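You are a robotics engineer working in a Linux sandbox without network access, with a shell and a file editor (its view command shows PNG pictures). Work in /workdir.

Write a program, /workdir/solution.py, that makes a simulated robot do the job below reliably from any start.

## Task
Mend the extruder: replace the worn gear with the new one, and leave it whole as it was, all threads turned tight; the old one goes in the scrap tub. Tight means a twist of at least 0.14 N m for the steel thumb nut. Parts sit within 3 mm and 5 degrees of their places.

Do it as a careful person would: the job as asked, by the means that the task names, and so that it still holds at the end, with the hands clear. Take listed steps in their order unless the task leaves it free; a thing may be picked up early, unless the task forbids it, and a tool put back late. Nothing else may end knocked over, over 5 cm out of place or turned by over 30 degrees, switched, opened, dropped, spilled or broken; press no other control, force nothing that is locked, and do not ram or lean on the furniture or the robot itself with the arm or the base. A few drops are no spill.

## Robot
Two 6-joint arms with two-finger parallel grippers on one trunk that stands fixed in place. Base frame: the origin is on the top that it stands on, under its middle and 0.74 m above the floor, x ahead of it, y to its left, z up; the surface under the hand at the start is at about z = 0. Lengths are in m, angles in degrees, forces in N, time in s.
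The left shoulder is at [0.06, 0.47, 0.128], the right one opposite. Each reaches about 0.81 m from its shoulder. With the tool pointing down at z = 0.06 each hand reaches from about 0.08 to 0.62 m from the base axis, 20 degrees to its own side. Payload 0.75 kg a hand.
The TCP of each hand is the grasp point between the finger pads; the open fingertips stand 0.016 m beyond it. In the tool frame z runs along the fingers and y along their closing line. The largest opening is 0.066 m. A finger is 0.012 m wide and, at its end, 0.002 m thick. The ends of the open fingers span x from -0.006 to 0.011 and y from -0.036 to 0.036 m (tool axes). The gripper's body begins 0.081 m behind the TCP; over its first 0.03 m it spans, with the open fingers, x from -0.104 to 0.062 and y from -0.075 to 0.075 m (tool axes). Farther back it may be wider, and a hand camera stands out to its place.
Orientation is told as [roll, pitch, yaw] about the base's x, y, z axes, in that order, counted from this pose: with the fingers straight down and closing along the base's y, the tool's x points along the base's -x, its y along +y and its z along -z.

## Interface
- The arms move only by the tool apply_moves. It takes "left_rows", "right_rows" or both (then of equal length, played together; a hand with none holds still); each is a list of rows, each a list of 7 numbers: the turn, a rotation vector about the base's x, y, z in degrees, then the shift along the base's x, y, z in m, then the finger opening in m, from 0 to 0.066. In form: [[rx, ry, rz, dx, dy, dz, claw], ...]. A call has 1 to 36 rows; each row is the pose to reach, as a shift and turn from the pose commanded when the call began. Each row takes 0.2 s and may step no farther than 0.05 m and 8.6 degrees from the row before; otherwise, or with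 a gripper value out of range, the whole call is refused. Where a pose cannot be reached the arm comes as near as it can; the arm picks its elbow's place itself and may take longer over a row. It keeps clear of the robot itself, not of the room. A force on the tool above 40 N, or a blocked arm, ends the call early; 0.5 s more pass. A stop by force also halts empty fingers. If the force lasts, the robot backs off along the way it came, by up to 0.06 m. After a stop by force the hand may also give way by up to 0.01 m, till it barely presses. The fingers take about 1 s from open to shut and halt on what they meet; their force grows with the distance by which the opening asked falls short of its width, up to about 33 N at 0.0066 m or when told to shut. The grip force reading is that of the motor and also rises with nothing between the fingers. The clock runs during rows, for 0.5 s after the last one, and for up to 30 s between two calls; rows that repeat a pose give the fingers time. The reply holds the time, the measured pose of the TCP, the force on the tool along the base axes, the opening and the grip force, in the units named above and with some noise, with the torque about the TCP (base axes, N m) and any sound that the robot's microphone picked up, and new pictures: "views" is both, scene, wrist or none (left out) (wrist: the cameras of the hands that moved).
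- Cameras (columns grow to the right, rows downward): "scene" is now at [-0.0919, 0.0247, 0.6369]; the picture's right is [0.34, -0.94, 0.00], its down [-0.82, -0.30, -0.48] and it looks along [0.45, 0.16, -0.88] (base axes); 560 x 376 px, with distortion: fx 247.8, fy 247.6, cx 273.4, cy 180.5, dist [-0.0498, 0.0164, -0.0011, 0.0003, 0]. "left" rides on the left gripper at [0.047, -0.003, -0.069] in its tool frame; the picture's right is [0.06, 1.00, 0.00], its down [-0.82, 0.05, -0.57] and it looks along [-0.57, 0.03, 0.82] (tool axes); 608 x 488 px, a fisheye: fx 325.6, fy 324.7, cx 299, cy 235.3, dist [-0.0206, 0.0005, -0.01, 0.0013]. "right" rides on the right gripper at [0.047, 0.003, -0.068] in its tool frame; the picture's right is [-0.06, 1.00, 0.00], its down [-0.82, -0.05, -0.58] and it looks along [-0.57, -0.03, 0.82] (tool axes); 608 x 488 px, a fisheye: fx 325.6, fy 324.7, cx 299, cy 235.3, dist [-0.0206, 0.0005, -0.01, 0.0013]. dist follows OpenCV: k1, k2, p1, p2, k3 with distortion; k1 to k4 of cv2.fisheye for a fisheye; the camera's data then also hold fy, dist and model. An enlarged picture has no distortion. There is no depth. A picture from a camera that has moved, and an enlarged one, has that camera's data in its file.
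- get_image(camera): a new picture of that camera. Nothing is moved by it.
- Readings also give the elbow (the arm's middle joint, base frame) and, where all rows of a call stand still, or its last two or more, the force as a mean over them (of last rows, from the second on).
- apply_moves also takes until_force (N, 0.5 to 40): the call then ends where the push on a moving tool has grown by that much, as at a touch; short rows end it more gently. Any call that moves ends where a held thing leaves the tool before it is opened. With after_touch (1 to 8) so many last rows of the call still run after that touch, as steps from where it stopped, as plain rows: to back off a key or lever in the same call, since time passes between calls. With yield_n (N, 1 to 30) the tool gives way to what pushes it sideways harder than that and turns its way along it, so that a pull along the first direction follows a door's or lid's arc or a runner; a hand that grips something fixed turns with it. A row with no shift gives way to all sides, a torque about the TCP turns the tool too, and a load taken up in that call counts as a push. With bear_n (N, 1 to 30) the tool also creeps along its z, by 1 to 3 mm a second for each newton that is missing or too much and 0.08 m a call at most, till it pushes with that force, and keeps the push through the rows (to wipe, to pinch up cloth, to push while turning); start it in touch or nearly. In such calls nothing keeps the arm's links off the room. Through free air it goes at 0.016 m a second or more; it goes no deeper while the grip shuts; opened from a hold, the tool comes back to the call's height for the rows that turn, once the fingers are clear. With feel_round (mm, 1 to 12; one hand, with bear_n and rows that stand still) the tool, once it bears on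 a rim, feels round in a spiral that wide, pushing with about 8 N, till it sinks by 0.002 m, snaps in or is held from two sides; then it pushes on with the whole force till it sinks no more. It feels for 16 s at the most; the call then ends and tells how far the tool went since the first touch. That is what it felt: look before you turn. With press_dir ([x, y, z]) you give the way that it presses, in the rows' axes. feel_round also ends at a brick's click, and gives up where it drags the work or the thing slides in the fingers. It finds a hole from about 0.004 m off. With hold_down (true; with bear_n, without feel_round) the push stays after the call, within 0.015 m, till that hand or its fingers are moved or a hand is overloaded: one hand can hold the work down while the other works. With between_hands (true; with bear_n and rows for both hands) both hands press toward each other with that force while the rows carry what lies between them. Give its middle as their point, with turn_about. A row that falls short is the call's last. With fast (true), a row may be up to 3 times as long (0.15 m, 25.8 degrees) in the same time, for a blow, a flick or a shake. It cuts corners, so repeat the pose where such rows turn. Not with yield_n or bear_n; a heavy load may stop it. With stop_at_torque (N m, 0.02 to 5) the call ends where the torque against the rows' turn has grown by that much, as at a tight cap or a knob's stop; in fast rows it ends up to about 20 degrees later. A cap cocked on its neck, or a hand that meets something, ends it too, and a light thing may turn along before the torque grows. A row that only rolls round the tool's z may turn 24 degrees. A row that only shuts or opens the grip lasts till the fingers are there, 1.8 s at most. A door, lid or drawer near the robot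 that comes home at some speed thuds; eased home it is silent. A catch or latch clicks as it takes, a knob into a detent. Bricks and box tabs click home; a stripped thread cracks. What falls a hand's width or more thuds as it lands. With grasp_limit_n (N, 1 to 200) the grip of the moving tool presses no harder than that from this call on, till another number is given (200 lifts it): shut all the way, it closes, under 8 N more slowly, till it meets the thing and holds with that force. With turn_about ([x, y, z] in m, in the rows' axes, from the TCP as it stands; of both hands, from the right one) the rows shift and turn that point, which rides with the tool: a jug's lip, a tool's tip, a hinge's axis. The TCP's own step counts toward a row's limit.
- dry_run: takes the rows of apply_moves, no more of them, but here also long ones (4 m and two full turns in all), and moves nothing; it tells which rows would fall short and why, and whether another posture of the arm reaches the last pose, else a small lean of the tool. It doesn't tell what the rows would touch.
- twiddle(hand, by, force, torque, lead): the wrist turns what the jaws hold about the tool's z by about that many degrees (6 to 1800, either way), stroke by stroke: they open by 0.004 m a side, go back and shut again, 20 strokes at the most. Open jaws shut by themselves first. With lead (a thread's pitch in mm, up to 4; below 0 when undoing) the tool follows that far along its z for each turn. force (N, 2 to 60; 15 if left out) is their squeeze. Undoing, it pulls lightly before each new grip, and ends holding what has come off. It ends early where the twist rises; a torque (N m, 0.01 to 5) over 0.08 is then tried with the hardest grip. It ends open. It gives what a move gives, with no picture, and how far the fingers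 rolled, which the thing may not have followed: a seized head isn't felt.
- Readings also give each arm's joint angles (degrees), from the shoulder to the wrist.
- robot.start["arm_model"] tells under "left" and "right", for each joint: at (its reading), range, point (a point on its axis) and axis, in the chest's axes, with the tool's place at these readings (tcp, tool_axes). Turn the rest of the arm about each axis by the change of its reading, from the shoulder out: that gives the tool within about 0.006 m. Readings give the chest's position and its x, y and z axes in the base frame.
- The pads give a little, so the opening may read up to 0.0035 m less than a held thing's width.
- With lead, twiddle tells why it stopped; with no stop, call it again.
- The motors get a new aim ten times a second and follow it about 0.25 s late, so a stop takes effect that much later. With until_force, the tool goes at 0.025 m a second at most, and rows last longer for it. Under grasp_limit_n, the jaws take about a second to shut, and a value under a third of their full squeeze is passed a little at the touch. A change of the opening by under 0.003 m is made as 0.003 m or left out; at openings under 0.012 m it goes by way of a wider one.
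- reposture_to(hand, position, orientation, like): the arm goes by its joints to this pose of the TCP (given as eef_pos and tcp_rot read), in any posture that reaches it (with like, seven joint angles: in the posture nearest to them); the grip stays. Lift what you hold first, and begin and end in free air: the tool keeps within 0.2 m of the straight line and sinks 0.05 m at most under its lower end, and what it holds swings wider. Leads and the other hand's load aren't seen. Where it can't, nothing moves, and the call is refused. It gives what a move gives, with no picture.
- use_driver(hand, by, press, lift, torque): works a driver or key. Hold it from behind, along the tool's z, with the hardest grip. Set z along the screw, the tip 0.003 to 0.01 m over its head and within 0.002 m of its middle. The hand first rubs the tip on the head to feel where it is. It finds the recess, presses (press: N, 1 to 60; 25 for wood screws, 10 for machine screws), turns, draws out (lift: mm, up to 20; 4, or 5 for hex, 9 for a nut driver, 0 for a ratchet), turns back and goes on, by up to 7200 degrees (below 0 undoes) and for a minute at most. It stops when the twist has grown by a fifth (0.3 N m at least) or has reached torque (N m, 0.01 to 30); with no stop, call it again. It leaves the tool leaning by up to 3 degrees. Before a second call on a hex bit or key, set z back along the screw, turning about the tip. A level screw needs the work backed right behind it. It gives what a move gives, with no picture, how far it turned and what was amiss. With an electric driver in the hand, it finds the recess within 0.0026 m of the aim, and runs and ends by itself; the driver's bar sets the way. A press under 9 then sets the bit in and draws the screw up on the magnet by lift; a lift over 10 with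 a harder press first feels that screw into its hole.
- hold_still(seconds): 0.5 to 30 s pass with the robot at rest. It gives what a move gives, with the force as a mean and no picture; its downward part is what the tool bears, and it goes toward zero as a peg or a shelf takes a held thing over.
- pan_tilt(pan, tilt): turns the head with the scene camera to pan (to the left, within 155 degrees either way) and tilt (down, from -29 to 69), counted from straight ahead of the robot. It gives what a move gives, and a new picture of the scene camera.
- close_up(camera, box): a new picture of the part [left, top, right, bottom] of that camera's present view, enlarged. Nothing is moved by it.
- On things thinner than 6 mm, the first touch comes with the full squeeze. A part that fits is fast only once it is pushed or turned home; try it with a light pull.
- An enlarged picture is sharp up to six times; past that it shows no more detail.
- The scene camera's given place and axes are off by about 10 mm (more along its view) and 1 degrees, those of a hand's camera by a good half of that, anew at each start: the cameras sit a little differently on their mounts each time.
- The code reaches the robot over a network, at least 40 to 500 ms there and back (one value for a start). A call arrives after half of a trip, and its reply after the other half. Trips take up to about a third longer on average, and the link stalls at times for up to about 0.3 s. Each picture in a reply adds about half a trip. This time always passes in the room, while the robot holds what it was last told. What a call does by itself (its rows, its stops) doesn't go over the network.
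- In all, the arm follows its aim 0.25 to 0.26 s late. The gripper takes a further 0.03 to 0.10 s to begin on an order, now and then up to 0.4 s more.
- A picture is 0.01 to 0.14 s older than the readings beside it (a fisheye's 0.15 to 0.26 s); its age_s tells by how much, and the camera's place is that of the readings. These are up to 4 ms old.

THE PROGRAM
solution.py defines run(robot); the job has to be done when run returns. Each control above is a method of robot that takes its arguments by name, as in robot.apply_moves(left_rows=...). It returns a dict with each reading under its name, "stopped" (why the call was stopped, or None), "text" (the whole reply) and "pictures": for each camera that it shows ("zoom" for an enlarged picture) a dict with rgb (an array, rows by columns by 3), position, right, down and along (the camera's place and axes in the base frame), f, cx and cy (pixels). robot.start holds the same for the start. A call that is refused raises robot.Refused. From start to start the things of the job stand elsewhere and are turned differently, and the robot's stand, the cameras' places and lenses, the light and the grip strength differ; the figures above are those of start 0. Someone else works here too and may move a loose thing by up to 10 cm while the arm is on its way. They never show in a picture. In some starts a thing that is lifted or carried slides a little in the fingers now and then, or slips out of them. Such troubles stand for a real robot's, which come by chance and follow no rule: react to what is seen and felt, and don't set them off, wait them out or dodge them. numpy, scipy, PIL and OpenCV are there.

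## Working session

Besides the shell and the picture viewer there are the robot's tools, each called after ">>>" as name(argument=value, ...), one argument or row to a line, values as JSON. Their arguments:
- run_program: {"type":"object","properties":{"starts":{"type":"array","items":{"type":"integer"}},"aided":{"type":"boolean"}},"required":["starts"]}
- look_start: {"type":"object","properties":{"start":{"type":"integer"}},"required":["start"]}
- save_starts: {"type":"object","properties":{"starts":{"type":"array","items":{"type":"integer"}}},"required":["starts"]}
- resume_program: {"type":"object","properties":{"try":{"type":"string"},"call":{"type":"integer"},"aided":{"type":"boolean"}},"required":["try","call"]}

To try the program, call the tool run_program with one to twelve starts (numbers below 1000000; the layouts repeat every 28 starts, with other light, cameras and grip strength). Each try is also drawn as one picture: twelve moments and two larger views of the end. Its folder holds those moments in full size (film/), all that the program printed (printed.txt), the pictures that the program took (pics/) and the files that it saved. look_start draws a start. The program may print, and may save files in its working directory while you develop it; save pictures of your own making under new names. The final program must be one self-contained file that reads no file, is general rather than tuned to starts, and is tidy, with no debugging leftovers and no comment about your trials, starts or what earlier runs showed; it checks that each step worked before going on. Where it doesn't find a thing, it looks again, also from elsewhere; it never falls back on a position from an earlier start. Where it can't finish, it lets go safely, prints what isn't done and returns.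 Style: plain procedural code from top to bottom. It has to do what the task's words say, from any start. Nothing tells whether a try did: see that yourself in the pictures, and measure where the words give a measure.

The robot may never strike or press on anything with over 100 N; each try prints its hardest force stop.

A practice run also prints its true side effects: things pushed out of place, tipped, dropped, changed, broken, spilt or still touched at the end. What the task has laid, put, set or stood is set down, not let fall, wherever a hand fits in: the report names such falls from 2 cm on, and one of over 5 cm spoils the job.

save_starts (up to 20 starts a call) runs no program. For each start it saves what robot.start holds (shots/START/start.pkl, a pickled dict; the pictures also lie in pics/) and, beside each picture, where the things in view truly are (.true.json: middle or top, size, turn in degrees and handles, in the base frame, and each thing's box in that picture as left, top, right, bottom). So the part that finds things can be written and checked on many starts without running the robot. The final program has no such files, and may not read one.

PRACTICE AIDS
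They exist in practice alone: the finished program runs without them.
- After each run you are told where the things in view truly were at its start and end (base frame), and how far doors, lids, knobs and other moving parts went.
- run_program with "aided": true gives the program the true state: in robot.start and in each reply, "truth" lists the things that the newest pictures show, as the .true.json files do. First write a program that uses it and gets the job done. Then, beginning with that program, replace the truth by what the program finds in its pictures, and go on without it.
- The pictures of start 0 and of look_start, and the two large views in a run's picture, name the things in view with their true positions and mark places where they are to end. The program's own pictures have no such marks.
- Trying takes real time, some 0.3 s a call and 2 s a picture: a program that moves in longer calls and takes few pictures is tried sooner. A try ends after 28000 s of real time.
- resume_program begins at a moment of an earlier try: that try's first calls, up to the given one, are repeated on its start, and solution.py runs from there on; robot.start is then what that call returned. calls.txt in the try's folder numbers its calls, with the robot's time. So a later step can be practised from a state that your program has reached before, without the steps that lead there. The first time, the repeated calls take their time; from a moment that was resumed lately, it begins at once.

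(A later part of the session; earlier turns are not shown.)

>>> run_program(
  starts=[184,185,186,187,188,189,190,191,192,193,194,182],
  aided=true,
)

```text
start 184: the program ran to its end; ended at 1373 s after 815 calls; force stops 0; side effects: none; picture: runs/051_start184/film.png
truly, at the start (base frame, m): new gear middle [0.092, -0.339, 0.014], turned -177.0 degrees; gear bridge middle [0.095, -0.02, 0.09], turned -90.0 degrees; steel thumb nut middle [0.095, 0.034, 0.101], turned -90.0 degrees; steel thumb nut middle [0.095, -0.074, 0.101], turned -90.0 degrees; worn gear middle [0.095, -0.028, 0.062], turned -90.0 degrees; scrap tub top [0.095, 0.25, 0.004], turned -90.0 degrees; leaflet middle [0.26, 0.03, 0.142], turned -87.0 degrees; gear holder middle [0.105, -0.21, 0.009], turned -90.0 degrees
truly, at the end (base frame, m): new gear middle [0.095, -0.028, 0.062], turned -168.0 degrees; gear bridge middle [0.095, -0.02, 0.09], turned -90.0 degrees; steel thumb nut middle [0.095, 0.034, 0.101], turned 173.0 degrees; steel thumb nut middle [0.095, -0.074, 0.101], turned -173.0 degrees; worn gear middle [0.091, 0.245, 0.018], turned -89.0 degrees; scrap tub top [0.095, 0.25, 0.004], turned -90.0 degrees; scrap tub middle [0.095, 0.25, 0.015], turned -90.0 degrees; gear holder middle [0.105, -0.21, 0.009], turned -90.0 degrees; leaflet middle [0.26, 0.03, 0.142], turned -87.0 degrees
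The right nut withstands a twist of 0.17 N m.
The left nut withstands a twist of 0.18 N m.
The gear is replaced.

start 185: the program ran to its end; ended at 1465 s after 878 calls; force stops 0; side effects: none; picture: runs/051_start185/film.png
truly, at the start (base frame, m): new gear middle [0.17, -0.364, 0.014], turned -137.0 degrees; gear bridge middle [0.095, -0.12, 0.09], turned -90.0 degrees; steel thumb nut middle [0.095, -0.066, 0.101], turned -90.0 degrees; steel thumb nut middle [0.095, -0.174, 0.101], turned -90.0 degrees; worn gear middle [0.095, -0.128, 0.062], turned -90.0 degrees; scrap tub top [0.095, 0.15, 0.004], turned -90.0 degrees; leaflet middle [0.252, -0.087, 0.142], turned -94.0 degrees; gear holder middle [0.105, -0.31, 0.009], turned -90.0 degrees
truly, at the end (base frame, m): new gear middle [0.095, -0.128, 0.062], turned 101.0 degrees; gear bridge middle [0.095, -0.119, 0.09], turned -90.0 degrees; steel thumb nut middle [0.095, -0.066, 0.101], turned -171.0 degrees; steel thumb nut middle [0.095, -0.174, 0.101], turned -175.0 degrees; worn gear middle [0.094, 0.146, 0.018], turned -90.0 degrees; scrap tub top [0.095, 0.15, 0.004], turned -90.0 degrees; gear holder middle [0.105, -0.31, 0.009], turned -90.0 degrees; leaflet middle [0.252, -0.087, 0.142], turned -94.0 degrees; scrap tub middle [0.095, 0.15, 0.015], turned -90.0 degrees
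The right nut withstands a twist of 0.15 N m.
The left nut withstands a twist of 0.16 N m.
The gear is replaced.

start 186: the program ran to its end; ended at 1411 s after 862 calls; force stops 0; side effects: none; picture: runs/051_start186/film.png
truly, at the start (base frame, m): new gear middle [0.089, 0.083, 0.014], turned -140.0 degrees; gear bridge middle [0.095, -0.07, 0.09], turned -90.0 degrees; steel thumb nut middle [0.095, -0.016, 0.101], turned -90.0 degrees; steel thumb nut middle [0.095, -0.124, 0.101], turned -90.0 degrees; worn gear middle [0.095, -0.078, 0.062], turned -90.0 degrees; scrap tub top [0.095, 0.2, 0.004], turned -90.0 degrees
truly, at the end (base frame, m): new gear middle [0.095, -0.078, 0.062], turned 129.0 degrees; gear bridge middle [0.095, -0.07, 0.09], turned -90.0 degrees; steel thumb nut middle [0.095, -0.016, 0.101], turned -180.0 degrees; steel thumb nut middle [0.095, -0.124, 0.101], turned 180.0 degrees; worn gear middle [0.09, 0.198, 0.018], turned -90.0 degrees; scrap tub top [0.095, 0.2, 0.004], turned -90.0 degrees; gear holder middle [0.105, -0.26, 0.009], turned -90.0 degrees; scrap tub middle [0.095, 0.2, 0.015], turned -90.0 degrees; leaflet middle [0.264, -0.071, 0.142], turned -88.0 degrees
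The right nut withstands a twist of 0.17 N m.
The left nut withstands a twist of 0.16 N m.
The gear is replaced.

start 187: the program ran to its end; ended at 1235 s after 790 calls; force stops 0; side effects: none; picture: runs/051_start187/film.png
truly, at the start (base frame, m): new gear middle [-0.002, -0.248, 0.014], turned 159.0 degrees; gear bridge middle [0.095, -0.02, 0.09], turned -90.0 degrees; steel thumb nut middle [0.095, 0.034, 0.101], turned -90.0 degrees; steel thumb nut middle [0.095, -0.074, 0.101], turned -90.0 degrees; worn gear middle [0.095, -0.028, 0.062], turned -90.0 degrees; scrap tub top [0.095, 0.25, 0.004], turned -90.0 degrees
truly, at the end (base frame, m): new gear middle [0.095, -0.028, 0.062], turned 152.0 degrees; gear bridge middle [0.096, -0.02, 0.09], turned -90.0 degrees; steel thumb nut middle [0.095, 0.034, 0.101], turned 86.0 degrees; steel thumb nut middle [0.095, -0.074, 0.101], turned 179.0 degrees; worn gear middle [0.095, 0.248, 0.018], turned -88.0 degrees; scrap tub top [0.095, 0.25, 0.004], turned -90.0 degrees; scrap tub middle [0.095, 0.25, 0.015], turned -90.0 degrees; gear holder middle [0.105, -0.21, 0.009], turned -90.0 degrees; leaflet middle [0.257, -0.074, 0.142], turned -90.0 degrees
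The right nut withstands a twist of 0.18 N m.
The left nut withstands a twist of 0.17 N m.
The gear is replaced.

start 188: the program ran to its end; ended at 487 s after 775 calls; force stops 0; side effects: ex bridge is still touched; picture: runs/051_start188/film.png
truly, at the start (base frame, m): new gear middle [-0.002, -0.179, 0.014], turned 29.0 degrees; gear bridge middle [0.095, -0.12, 0.09], turned -90.0 degrees; steel thumb nut middle [0.095, -0.066, 0.101], turned -90.0 degrees; steel thumb nut middle [0.095, -0.174, 0.101], turned -90.0 degrees; worn gear middle [0.095, -0.128, 0.062], turned -90.0 degrees; scrap tub top [0.095, 0.15, 0.004], turned -90.0 degrees; leaflet middle [0.268, -0.114, 0.142], turned -91.0 degrees; gear holder middle [0.105, -0.31, 0.009], turned -90.0 degrees
truly, at the end (base frame, m): new gear middle [-0.002, -0.179, 0.014], turned 29.0 degrees; gear bearing middle [0.095, -0.128, 0.08], turned -90.0 degrees; gear bridge middle [0.188, 0.178, 0.013], turned -89.0 degrees; steel thumb nut middle [0.078, -0.252, 0.006], turned 52.0 degrees; steel thumb nut middle [0.003, -0.277, 0.006], turned -128.0 degrees; worn gear middle [0.095, -0.128, 0.062], turned -90.0 degrees; scrap tub top [0.095, 0.15, 0.004], turned -90.0 degrees; scrap tub middle [0.095, 0.15, 0.015], turned -90.0 degrees; leaflet middle [0.268, -0.114, 0.142], turned -91.0 degrees
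Gave up: no hand gets there.
Gave up: no hand gets there.
Gave up: no hand gets there.
Not done: take off the bridge.
Not done: take off the bearing.
Not done: scrap the worn gear.
Not done: mount the new gear.
Not done: mount the bearing.
Not done: mount the bridge.
Not done: screw on the right nut.
Not done: screw on the left nut.
Not done: tighten the right nut.
Not done: tighten the left nut.
Not done: recheck the worn gear.

start 189: the program ran to its end; ended at 1211 s after 784 calls; force stops 0; side effects: none; picture: runs/051_start189/film.png
truly, at the start (base frame, m): new gear middle [-0.002, -0.217, 0.014], turned -83.0 degrees; gear bridge middle [0.095, -0.12, 0.09], turned -90.0 degrees; steel thumb nut middle [0.095, -0.066, 0.101], turned -90.0 degrees; steel thumb nut middle [0.095, -0.174, 0.101], turned -90.0 degrees; worn gear middle [0.095, -0.128, 0.062], turned -90.0 degrees; scrap tub top [0.095, 0.15, 0.004], turned -90.0 degrees; leaflet middle [0.254, -0.167, 0.142], turned -87.0 degrees; gear holder middle [0.105, -0.31, 0.009], turned -90.0 degrees
truly, at the end (base frame, m): new gear middle [0.095, -0.128, 0.062], turned -91.0 degrees; gear bridge middle [0.095, -0.12, 0.09], turned -90.0 degrees; steel thumb nut middle [0.095, -0.066, 0.101], turned 40.0 degrees; steel thumb nut middle [0.095, -0.174, 0.101], turned -157.0 degrees; worn gear middle [0.092, 0.148, 0.018], turned -90.0 degrees; scrap tub top [0.095, 0.15, 0.004], turned -90.0 degrees; leaflet middle [0.254, -0.167, 0.142], turned -87.0 degrees; gear holder middle [0.105, -0.31, 0.009], turned -90.0 degrees; scrap tub middle [0.095, 0.15, 0.015], turned -90.0 degrees
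The right nut withstands a twist of 0.19 N m.
The left nut withstands a twist of 0.21 N m.
The gear is replaced.

start 190: the program ran to its end; ended at 1360 s after 947 calls; force stops 0; side effects: none; picture: runs/051_start190/film.png
truly, at the start (base frame, m): new gear middle [0.056, -0.336, 0.014], turned -26.0 degrees; gear bridge middle [0.095, -0.02, 0.09], turned -90.0 degrees; steel thumb nut middle [0.095, 0.034, 0.101], turned -90.0 degrees; steel thumb nut middle [0.095, -0.074, 0.101], turned -90.0 degrees; worn gear middle [0.095, -0.028, 0.062], turned -90.0 degrees; scrap tub top [0.095, 0.25, 0.004], turned -90.0 degrees; leaflet middle [0.258, -0.073, 0.142], turned -91.0 degrees; gear holder middle [0.105, -0.21, 0.009], turned -90.0 degrees
truly, at the end (base frame, m): new gear middle [0.095, -0.028, 0.062], turned -30.0 degrees; gear bridge middle [0.095, -0.019, 0.09], turned -90.0 degrees; steel thumb nut middle [0.095, 0.034, 0.101], turned 169.0 degrees; steel thumb nut middle [0.095, -0.074, 0.101], turned -165.0 degrees; worn gear middle [0.091, 0.249, 0.018], turned -89.0 degrees; scrap tub top [0.095, 0.25, 0.004], turned -90.0 degrees; scrap tub middle [0.095, 0.25, 0.015], turned -90.0 degrees; leaflet middle [0.258, -0.073, 0.142], turned -91.0 degrees; gear holder middle [0.105, -0.21, 0.009], turned -90.0 degrees
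The right nut withstands a twist of 0.17 N m.
The left nut withstands a twist of 0.14 N m.
The gear is replaced.

start 191: the program ran to its end; ended at 1418 s after 788 calls; force stops 0; side effects: none; picture: runs/051_start191/film.png
truly, at the start (base frame, m): new gear middle [0.092, -0.267, 0.014], turned -57.0 degrees; gear bridge middle [0.095, -0.12, 0.09], turned -90.0 degrees; steel thumb nut middle [0.095, -0.066, 0.101], turned -90.0 degrees; steel thumb nut middle [0.095, -0.174, 0.101], turned -90.0 degrees; worn gear middle [0.095, -0.128, 0.062], turned -90.0 degrees; scrap tub top [0.095, 0.15, 0.004], turned -90.0 degrees; leaflet middle [0.249, -0.145, 0.142], turned -92.0 degrees; gear holder middle [0.105, -0.31, 0.009], turned -90.0 degrees
truly, at the end (base frame, m): new gear middle [0.095, -0.128, 0.062], turned -18.0 degrees; gear bridge middle [0.095, -0.12, 0.09], turned -90.0 degrees; steel thumb nut middle [0.095, -0.066, 0.101], turned 167.0 degrees; steel thumb nut middle [0.095, -0.174, 0.101], turned 171.0 degrees; worn gear middle [0.092, 0.148, 0.018], turned -92.0 degrees; scrap tub top [0.095, 0.15, 0.004], turned -90.0 degrees; leaflet middle [0.249, -0.145, 0.142], turned -92.0 degrees; gear holder middle [0.105, -0.31, 0.009], turned -90.0 degrees; scrap tub middle [0.095, 0.15, 0.015], turned -90.0 degrees
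The right nut withstands a twist of 0.27 N m.
The left nut withstands a twist of 0.22 N m.
The gear is replaced.

start 192: the program ran to its end; ended at 1193 s after 793 calls; force stops 0; side effects: none; picture: runs/051_start192/film.png
truly, at the start (base frame, m): new gear middle [0.013, -0.287, 0.019], turned -43.0 degrees; gear bridge middle [0.095, -0.12, 0.09], turned -90.0 degrees; steel thumb nut middle [0.095, -0.066, 0.101], turned -90.0 degrees; steel thumb nut middle [0.095, -0.174, 0.101], turned -90.0 degrees; worn gear middle [0.095, -0.128, 0.062], turned -90.0 degrees; scrap tub top [0.095, 0.15, 0.004], turned -90.0 degrees; leaflet middle [0.253, -0.174, 0.142], turned -88.0 degrees; gear holder middle [0.034, -0.258, 0.009], turned -84.0 degrees
truly, at the end (base frame, m): new gear middle [0.095, -0.128, 0.062], turned -51.0 degrees; gear bridge middle [0.095, -0.12, 0.09], turned -90.0 degrees; steel thumb nut middle [0.095, -0.066, 0.101], turned 166.0 degrees; steel thumb nut middle [0.095, -0.174, 0.101], turned 164.0 degrees; worn gear middle [0.096, 0.151, 0.018], turned -90.0 degrees; scrap tub top [0.095, 0.15, 0.004], turned -90.0 degrees; leaflet middle [0.253, -0.174, 0.142], turned -88.0 degrees; gear holder middle [0.034, -0.258, 0.009], turned -84.0 degrees; scrap tub middle [0.095, 0.15, 0.015], turned -90.0 degrees
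The right nut withstands a twist of 0.19 N m.
The left nut withstands a twist of 0.18 N m.
The gear is replaced.

start 193: the program ran to its end; ended at 1233 s after 793 calls; force stops 0; side effects: none; picture: runs/051_start193/film.png
truly, at the start (base frame, m): new gear middle [0.082, -0.163, 0.014], turned 135.0 degrees; gear bridge middle [0.095, -0.07, 0.09], turned -90.0 degrees; steel thumb nut middle [0.095, -0.016, 0.101], turned -90.0 degrees; steel thumb nut middle [0.095, -0.124, 0.101], turned -90.0 degrees; worn gear middle [0.095, -0.078, 0.062], turned -90.0 degrees; scrap tub top [0.095, 0.2, 0.004], turned -90.0 degrees; gear holder middle [0.105, -0.26, 0.009], turned -90.0 degrees; leaflet middle [0.243, -0.018, 0.142], turned -92.0 degrees
truly, at the end (base frame, m): new gear middle [0.095, -0.078, 0.062], turned 140.0 degrees; gear bridge middle [0.095, -0.07, 0.09], turned -90.0 degrees; steel thumb nut middle [0.095, -0.016, 0.101], turned 165.0 degrees; steel thumb nut middle [0.095, -0.124, 0.101], turned 177.0 degrees; worn gear middle [0.095, 0.202, 0.018], turned -89.0 degrees; scrap tub top [0.095, 0.2, 0.004], turned -90.0 degrees; gear holder middle [0.105, -0.26, 0.009], turned -90.0 degrees; scrap tub middle [0.095, 0.2, 0.015], turned -90.0 degrees; leaflet middle [0.243, -0.018, 0.142], turned -92.0 degrees
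The right nut withstands a twist of 0.18 N m.
The left nut withstands a twist of 0.21 N m.
The gear is replaced.

start 194: the program ran to its end; ended at 1333 s after 829 calls; force stops 0; side effects: none; picture: runs/051_start194/film.png
truly, at the start (base frame, m): new gear middle [0.004, -0.242, 0.014], turned 92.0 degrees; gear bridge middle [0.095, -0.02, 0.09], turned -90.0 degrees; steel thumb nut middle [0.095, 0.034, 0.101], turned -90.0 degrees; steel thumb nut middle [0.095, -0.074, 0.101], turned -90.0 degrees; worn gear middle [0.095, -0.028, 0.062], turned -90.0 degrees; scrap tub top [0.095, 0.25, 0.004], turned -90.0 degrees; gear holder middle [0.105, -0.21, 0.009], turned -90.0 degrees; leaflet middle [0.239, 0.068, 0.142], turned -91.0 degrees
truly, at the end (base frame, m): new gear middle [0.095, -0.028, 0.062], turned 71.0 degrees; gear bridge middle [0.095, -0.02, 0.09], turned -90.0 degrees; steel thumb nut middle [0.095, 0.034, 0.101], turned 178.0 degrees; steel thumb nut middle [0.095, -0.074, 0.101], turned -147.0 degrees; worn gear middle [0.098, 0.254, 0.018], turned -93.0 degrees; scrap tub top [0.095, 0.25, 0.004], turned -90.0 degrees; scrap tub middle [0.095, 0.25, 0.015], turned -90.0 degrees; leaflet middle [0.239, 0.068, 0.142], turned -91.0 degrees; gear holder middle [0.105, -0.21, 0.009], turned -90.0 degrees
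The right nut withstands a twist of 0.18 N m.
The left nut withstands a twist of 0.19 N m.
The gear is replaced.

start 182: the program ran to its end; ended at 1528 s after 816 calls; force stops 0; side effects: none; picture: runs/051_start182/film.png
truly, at the start (base frame, m): new gear middle [0.118, -0.259, 0.014], turned -112.0 degrees; gear bridge middle [0.095, -0.12, 0.09], turned -90.0 degrees; steel thumb nut middle [0.095, -0.066, 0.101], turned -90.0 degrees; steel thumb nut middle [0.095, -0.174, 0.101], turned -90.0 degrees; worn gear middle [0.095, -0.128, 0.062], turned -90.0 degrees; scrap tub top [0.095, 0.15, 0.004], turned -90.0 degrees; leaflet middle [0.255, -0.1, 0.142], turned -91.0 degrees; gear holder middle [0.105, -0.31, 0.009], turned -90.0 degrees
truly, at the end (base frame, m): new gear middle [0.095, -0.128, 0.062], turned -91.0 degrees; gear bridge middle [0.095, -0.12, 0.09], turned -90.0 degrees; steel thumb nut middle [0.095, -0.066, 0.101], turned 144.0 degrees; steel thumb nut middle [0.095, -0.174, 0.101], turned 176.0 degrees; worn gear middle [0.096, 0.144, 0.018], turned -89.0 degrees; scrap tub top [0.095, 0.15, 0.004], turned -90.0 degrees; gear holder middle [0.105, -0.31, 0.009], turned -90.0 degrees; leaflet middle [0.255, -0.1, 0.142], turned -91.0 degrees; scrap tub middle [0.095, 0.15, 0.015], turned -90.0 degrees
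The right nut withstands a twist of 0.19 N m.
The left nut withstands a twist of 0.15 N m.
The gear is replaced.
```

```bash
cd /workdir && python3 sm.py 051 3 | grep -v "^  thread 0 0 0 0 0 "
```

```text
== 051_start182 816 1523 END real 1579 grip ['33.1'] past ['27>34 n7', '24>32 n8']
== 051_start184 815 1370 END real 1469 grip ['29.3'] past ['24>29 n6', '25>30 n6']
== 051_start185 878 1462 END real 1551 grip ['23.1'] past ['24>31 n8', '23>29 n7']
== 051_start186 862 1408 END real 1529 grip ['25.7'] past ['26>33 n8', '27>35 n9']
== 051_start187 790 1233 END real 1403 grip ['33.0'] past ['28>34 n6', '68>119 n6']
== 051_start188 775 485 END real 728 grip ['20.9'] past []
  thread seat put 0.7 1.7 35.1 maxF 13.7
   245 364   TEXT ["right hand out of reach, approached as far as the arm can: row 2 (row 2: the arm would meet the robot's body; short by 0.006 m and 0.0 degrees)"]
   246 365 TROUBLE take_off bridge something is in the way of the bridge T(159 -338 40 y-88.0 t21)
   298 393   TEXT ['right hand out of reach, approached as far as the arm can: row 3 (row 3: the arm is stretched; short by 0.006 m and 9.0 degrees)']
   28 notes
== 051_start189 784 1209 END real 1360 grip ['32.8'] past ['25>31 n6', '30>36 n6']
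== 051_start190 947 1358 END real 1477 grip ['30.7'] past ['27>32 n8', '23>28 n6']
   507 657 TROUBLE mount bridge the fingers met something on the way to the bridge T(19 -279 7 y-88.0 t2)
   521 679 TROUBLE mount bridge the bridge is not where it was T(19 -283 5 y-89.0 t0)
== 051_start191 788 1414 END real 1471 grip ['32.9'] past ['30>39 n6', '29>36 n6']
== 051_start192 793 1191 END real 1331 grip ['23.8'] past ['23>26 n6', '21>26 n7']
== 051_start193 793 1230 END real 1306 grip ['30.7'] past ['29>34 n6', '21>27 n6']
== 051_start194 829 1332 END real 1408 grip ['33.2'] past ['27>35 n7', '28>40 n6']
   327 492 TROUBLE mount new gear the new gear has been moved T(-34 -287 14 y92.0 t0)
```

```bash
cd /workdir && awk '/STAGE take_off bridge/{f=1} f' runs/051_start188/log.txt | grep -v "  fit \|  dry\|  approach" | cut -c1-200 | head -64; grep "  dry" runs/051_start188/log.txt | awk '$1>246' | cut -c1-200 | sed -n '1,3p;100,101p'
```

```text
220 329 ==== STAGE take_off bridge real 375
221 329 choose right (75.6 -113.9 104.0 y89.5 t0.0) roll 2 cost -15.0 8
225 340 bearings right 436 0.91 change [-0.24  0.04  0.09 -1.29  1.01 -0.52]
225 340 look bridge (75.6 -116.5 85.3 y-0.5 t0.0) T(95 -120 90 y-90.0 t0)
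227 344 bearings right 437 0.99 change [ 0.   -0.14 -0.27  0.03  0.23  0.25]
227 344 look bridge (75.6 -116.7 85.1 y-0.5 t0.2) T(95 -120 90 y-90.0 t0)
229 348   lower [  76.4 -115.1  113.5] [0.5 1.1 0.1] [0.0, 0.8, 5.0]
230 349   lower [  76.4 -115.9  107. ] [0.5 1.9 1.6] [-0.7, 1.3, 4.7]
231 350   lower [  76.6 -115.6  105.4] [0.3 1.6 1.3] [0.1, 1.5, 4.5]
232 351   lower [  76.4 -115.2  103.7] [0.5 1.2 1.5] [-0.2, 0.7, 4.3]
233 352 gripped bridge 23.3 [-0.4  0.2  0.1 -0.1 -1.  -0.5] 20.7
240 355 choose right (139.9 -338.4 18.5 y90.1 t0.6) roll 31 cost 3.0 8
243 362 in hand bridge [-20.72   0.59   0.16  -0.15  -2.29  -0.41] (139.7 -342.4 60.7 y0.6 t20.9) T(156 -341 64 y-89.0 t22)
245 364   TEXT ["right hand out of reach, approached as far as the arm can: row 2 (row 2: the arm would meet the robot's body; short by 0.006 m and 0.0 degrees)"]
245 365   lower [ 141.2 -340.6   35.9] [-1.2  0.4 -6.9] [3.7, 2.9, 3.6]
246 365 in hand bridge [-19.36   1.09   0.19  -0.15  -2.65  -0.77] (141.1 -343.3 35.1 y1.4 t20.1) T(159 -338 40 y-88.0 t21)
246 365 put bridge 35.1 T(159 -338 40 y-88.0 t21)
246 365 TROUBLE take_off bridge something is in the way of the bridge T(159 -338 40 y-88.0 t21)
254 377 tub (76.5 152.5 30.0 y-0.0 t0.0) T(95 150 4 y-90.0 tNone) (95 150 15 y-90.0 t0)
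254 377 leaflet (252.7 -115.5 0.0 y-1.1 t0.0) 214 T(268 -114 142 y-91.0 t0)
294 377 choose right (169.6 193.0 18.6 y89.1 t39.5) roll 10 cost 11.7 8
297 393 in hand bridge [37.31 -5.97  0.3   0.53  3.48  2.26] (169.2 200.0 56.6 y2.6 t36.9) T(193 194 59 y-86.0 t36)
298 393   TEXT ['right hand out of reach, approached as far as the arm can: row 3 (row 3: the arm is stretched; short by 0.006 m and 9.0 degrees)']
298 396 TROUBLE take_off bridge the arm fell short T(191 194 43 y-88.0 t22)
313 398 choose right (140.9 -338.4 19.3 y88.2 t4.0) roll 35 cost 9.0 8
314 398   TEXT ['right hand out of reach, approached as far as the arm can: row 2 (row 2: the arm is stretched; short by 0.012 m and 0.0 degrees)']
314 400 TROUBLE take_off bridge the arm fell short T(190 186 25 y-88.0 t18)
337 403 TROUBLE take_off bridge no hand gets there T(189 183 18 y-89.0 t11)
360 407 TROUBLE take_off bridge no hand gets there T(189 183 17 y-89.0 t11)
383 411 TROUBLE take_off bridge no hand gets there T(189 183 17 y-89.0 t11)
406 416 TROUBLE take_off bridge no hand gets there T(189 183 17 y-89.0 t11)
429 420 TROUBLE take_off bridge no hand gets there T(189 183 16 y-89.0 t10)
429 420 ==== STAGE withdraw hands real 548
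452 424 TROUBLE withdraw hands no hand gets there 
475 428 TROUBLE withdraw hands no hand gets there 
498 433 TROUBLE withdraw hands no hand gets there 
521 437 TROUBLE withdraw hands no hand gets there 
544 441 TROUBLE withdraw hands no hand gets there 
567 446 TROUBLE withdraw hands no hand gets there 
590 450 TROUBLE withdraw hands no hand gets there 
613 454 TROUBLE withdraw hands no hand gets there 
613 454 ==== STAGE release hands real 640
614 454   TEXT ['right hand out of reach, approached as far as the arm can: row 2 (row 2: joint 2 at its end (1 is at the shoulder); short by 0.011 m and 0.0 degrees)']
614 457 TROUBLE release hands the arm fell short 
637 460 TROUBLE release hands no hand gets there 
660 464 TROUBLE release hands no hand gets there 
683 468 TROUBLE release hands no hand gets there 
706 472 TROUBLE release hands no hand gets there 
729 477 TROUBLE release hands no hand gets there 
752 481 TROUBLE release hands no hand gets there 
775 485 TROUBLE release hands no hand gets there 
775 485 END real 728
255 377   dry right hand would fall short: row 9, 10, 11, 12, 13 (row 9: the arm would meet the robot's body; short by 0.032 m and 0.0 degrees; no clear posture reaches the last pose from here)
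256 377   dry right hand would fall short: row 9, 10, 11, 12, 13 (row 9: the arm would meet the robot's body; short by 0.035 m and 0.0 degrees; no clear posture reaches the last pose from here)
257 377   dry right hand would fall short: row 9, 10, 11, 12, 13 (row 9: the arm would meet the robot's body; short by 0.036 m and 0.0 degrees; no clear posture reaches the last pose from here)
426 420   dry right hand would fall short: row 1, 2, 9, 10, 11, 12, 13 (row 1: joint 2 at its end (1 is at the shoulder); short by 0.127 m and 0.0 degrees; no clear posture reaches the last pose from 
427 420   dry right hand would fall short: row 1, 2, 9, 10, 11, 12, 13 (row 1: joint 2 at its end (1 is at the shoulder); short by 0.127 m and 0.0 degrees; no clear posture reaches the last pose from 
```

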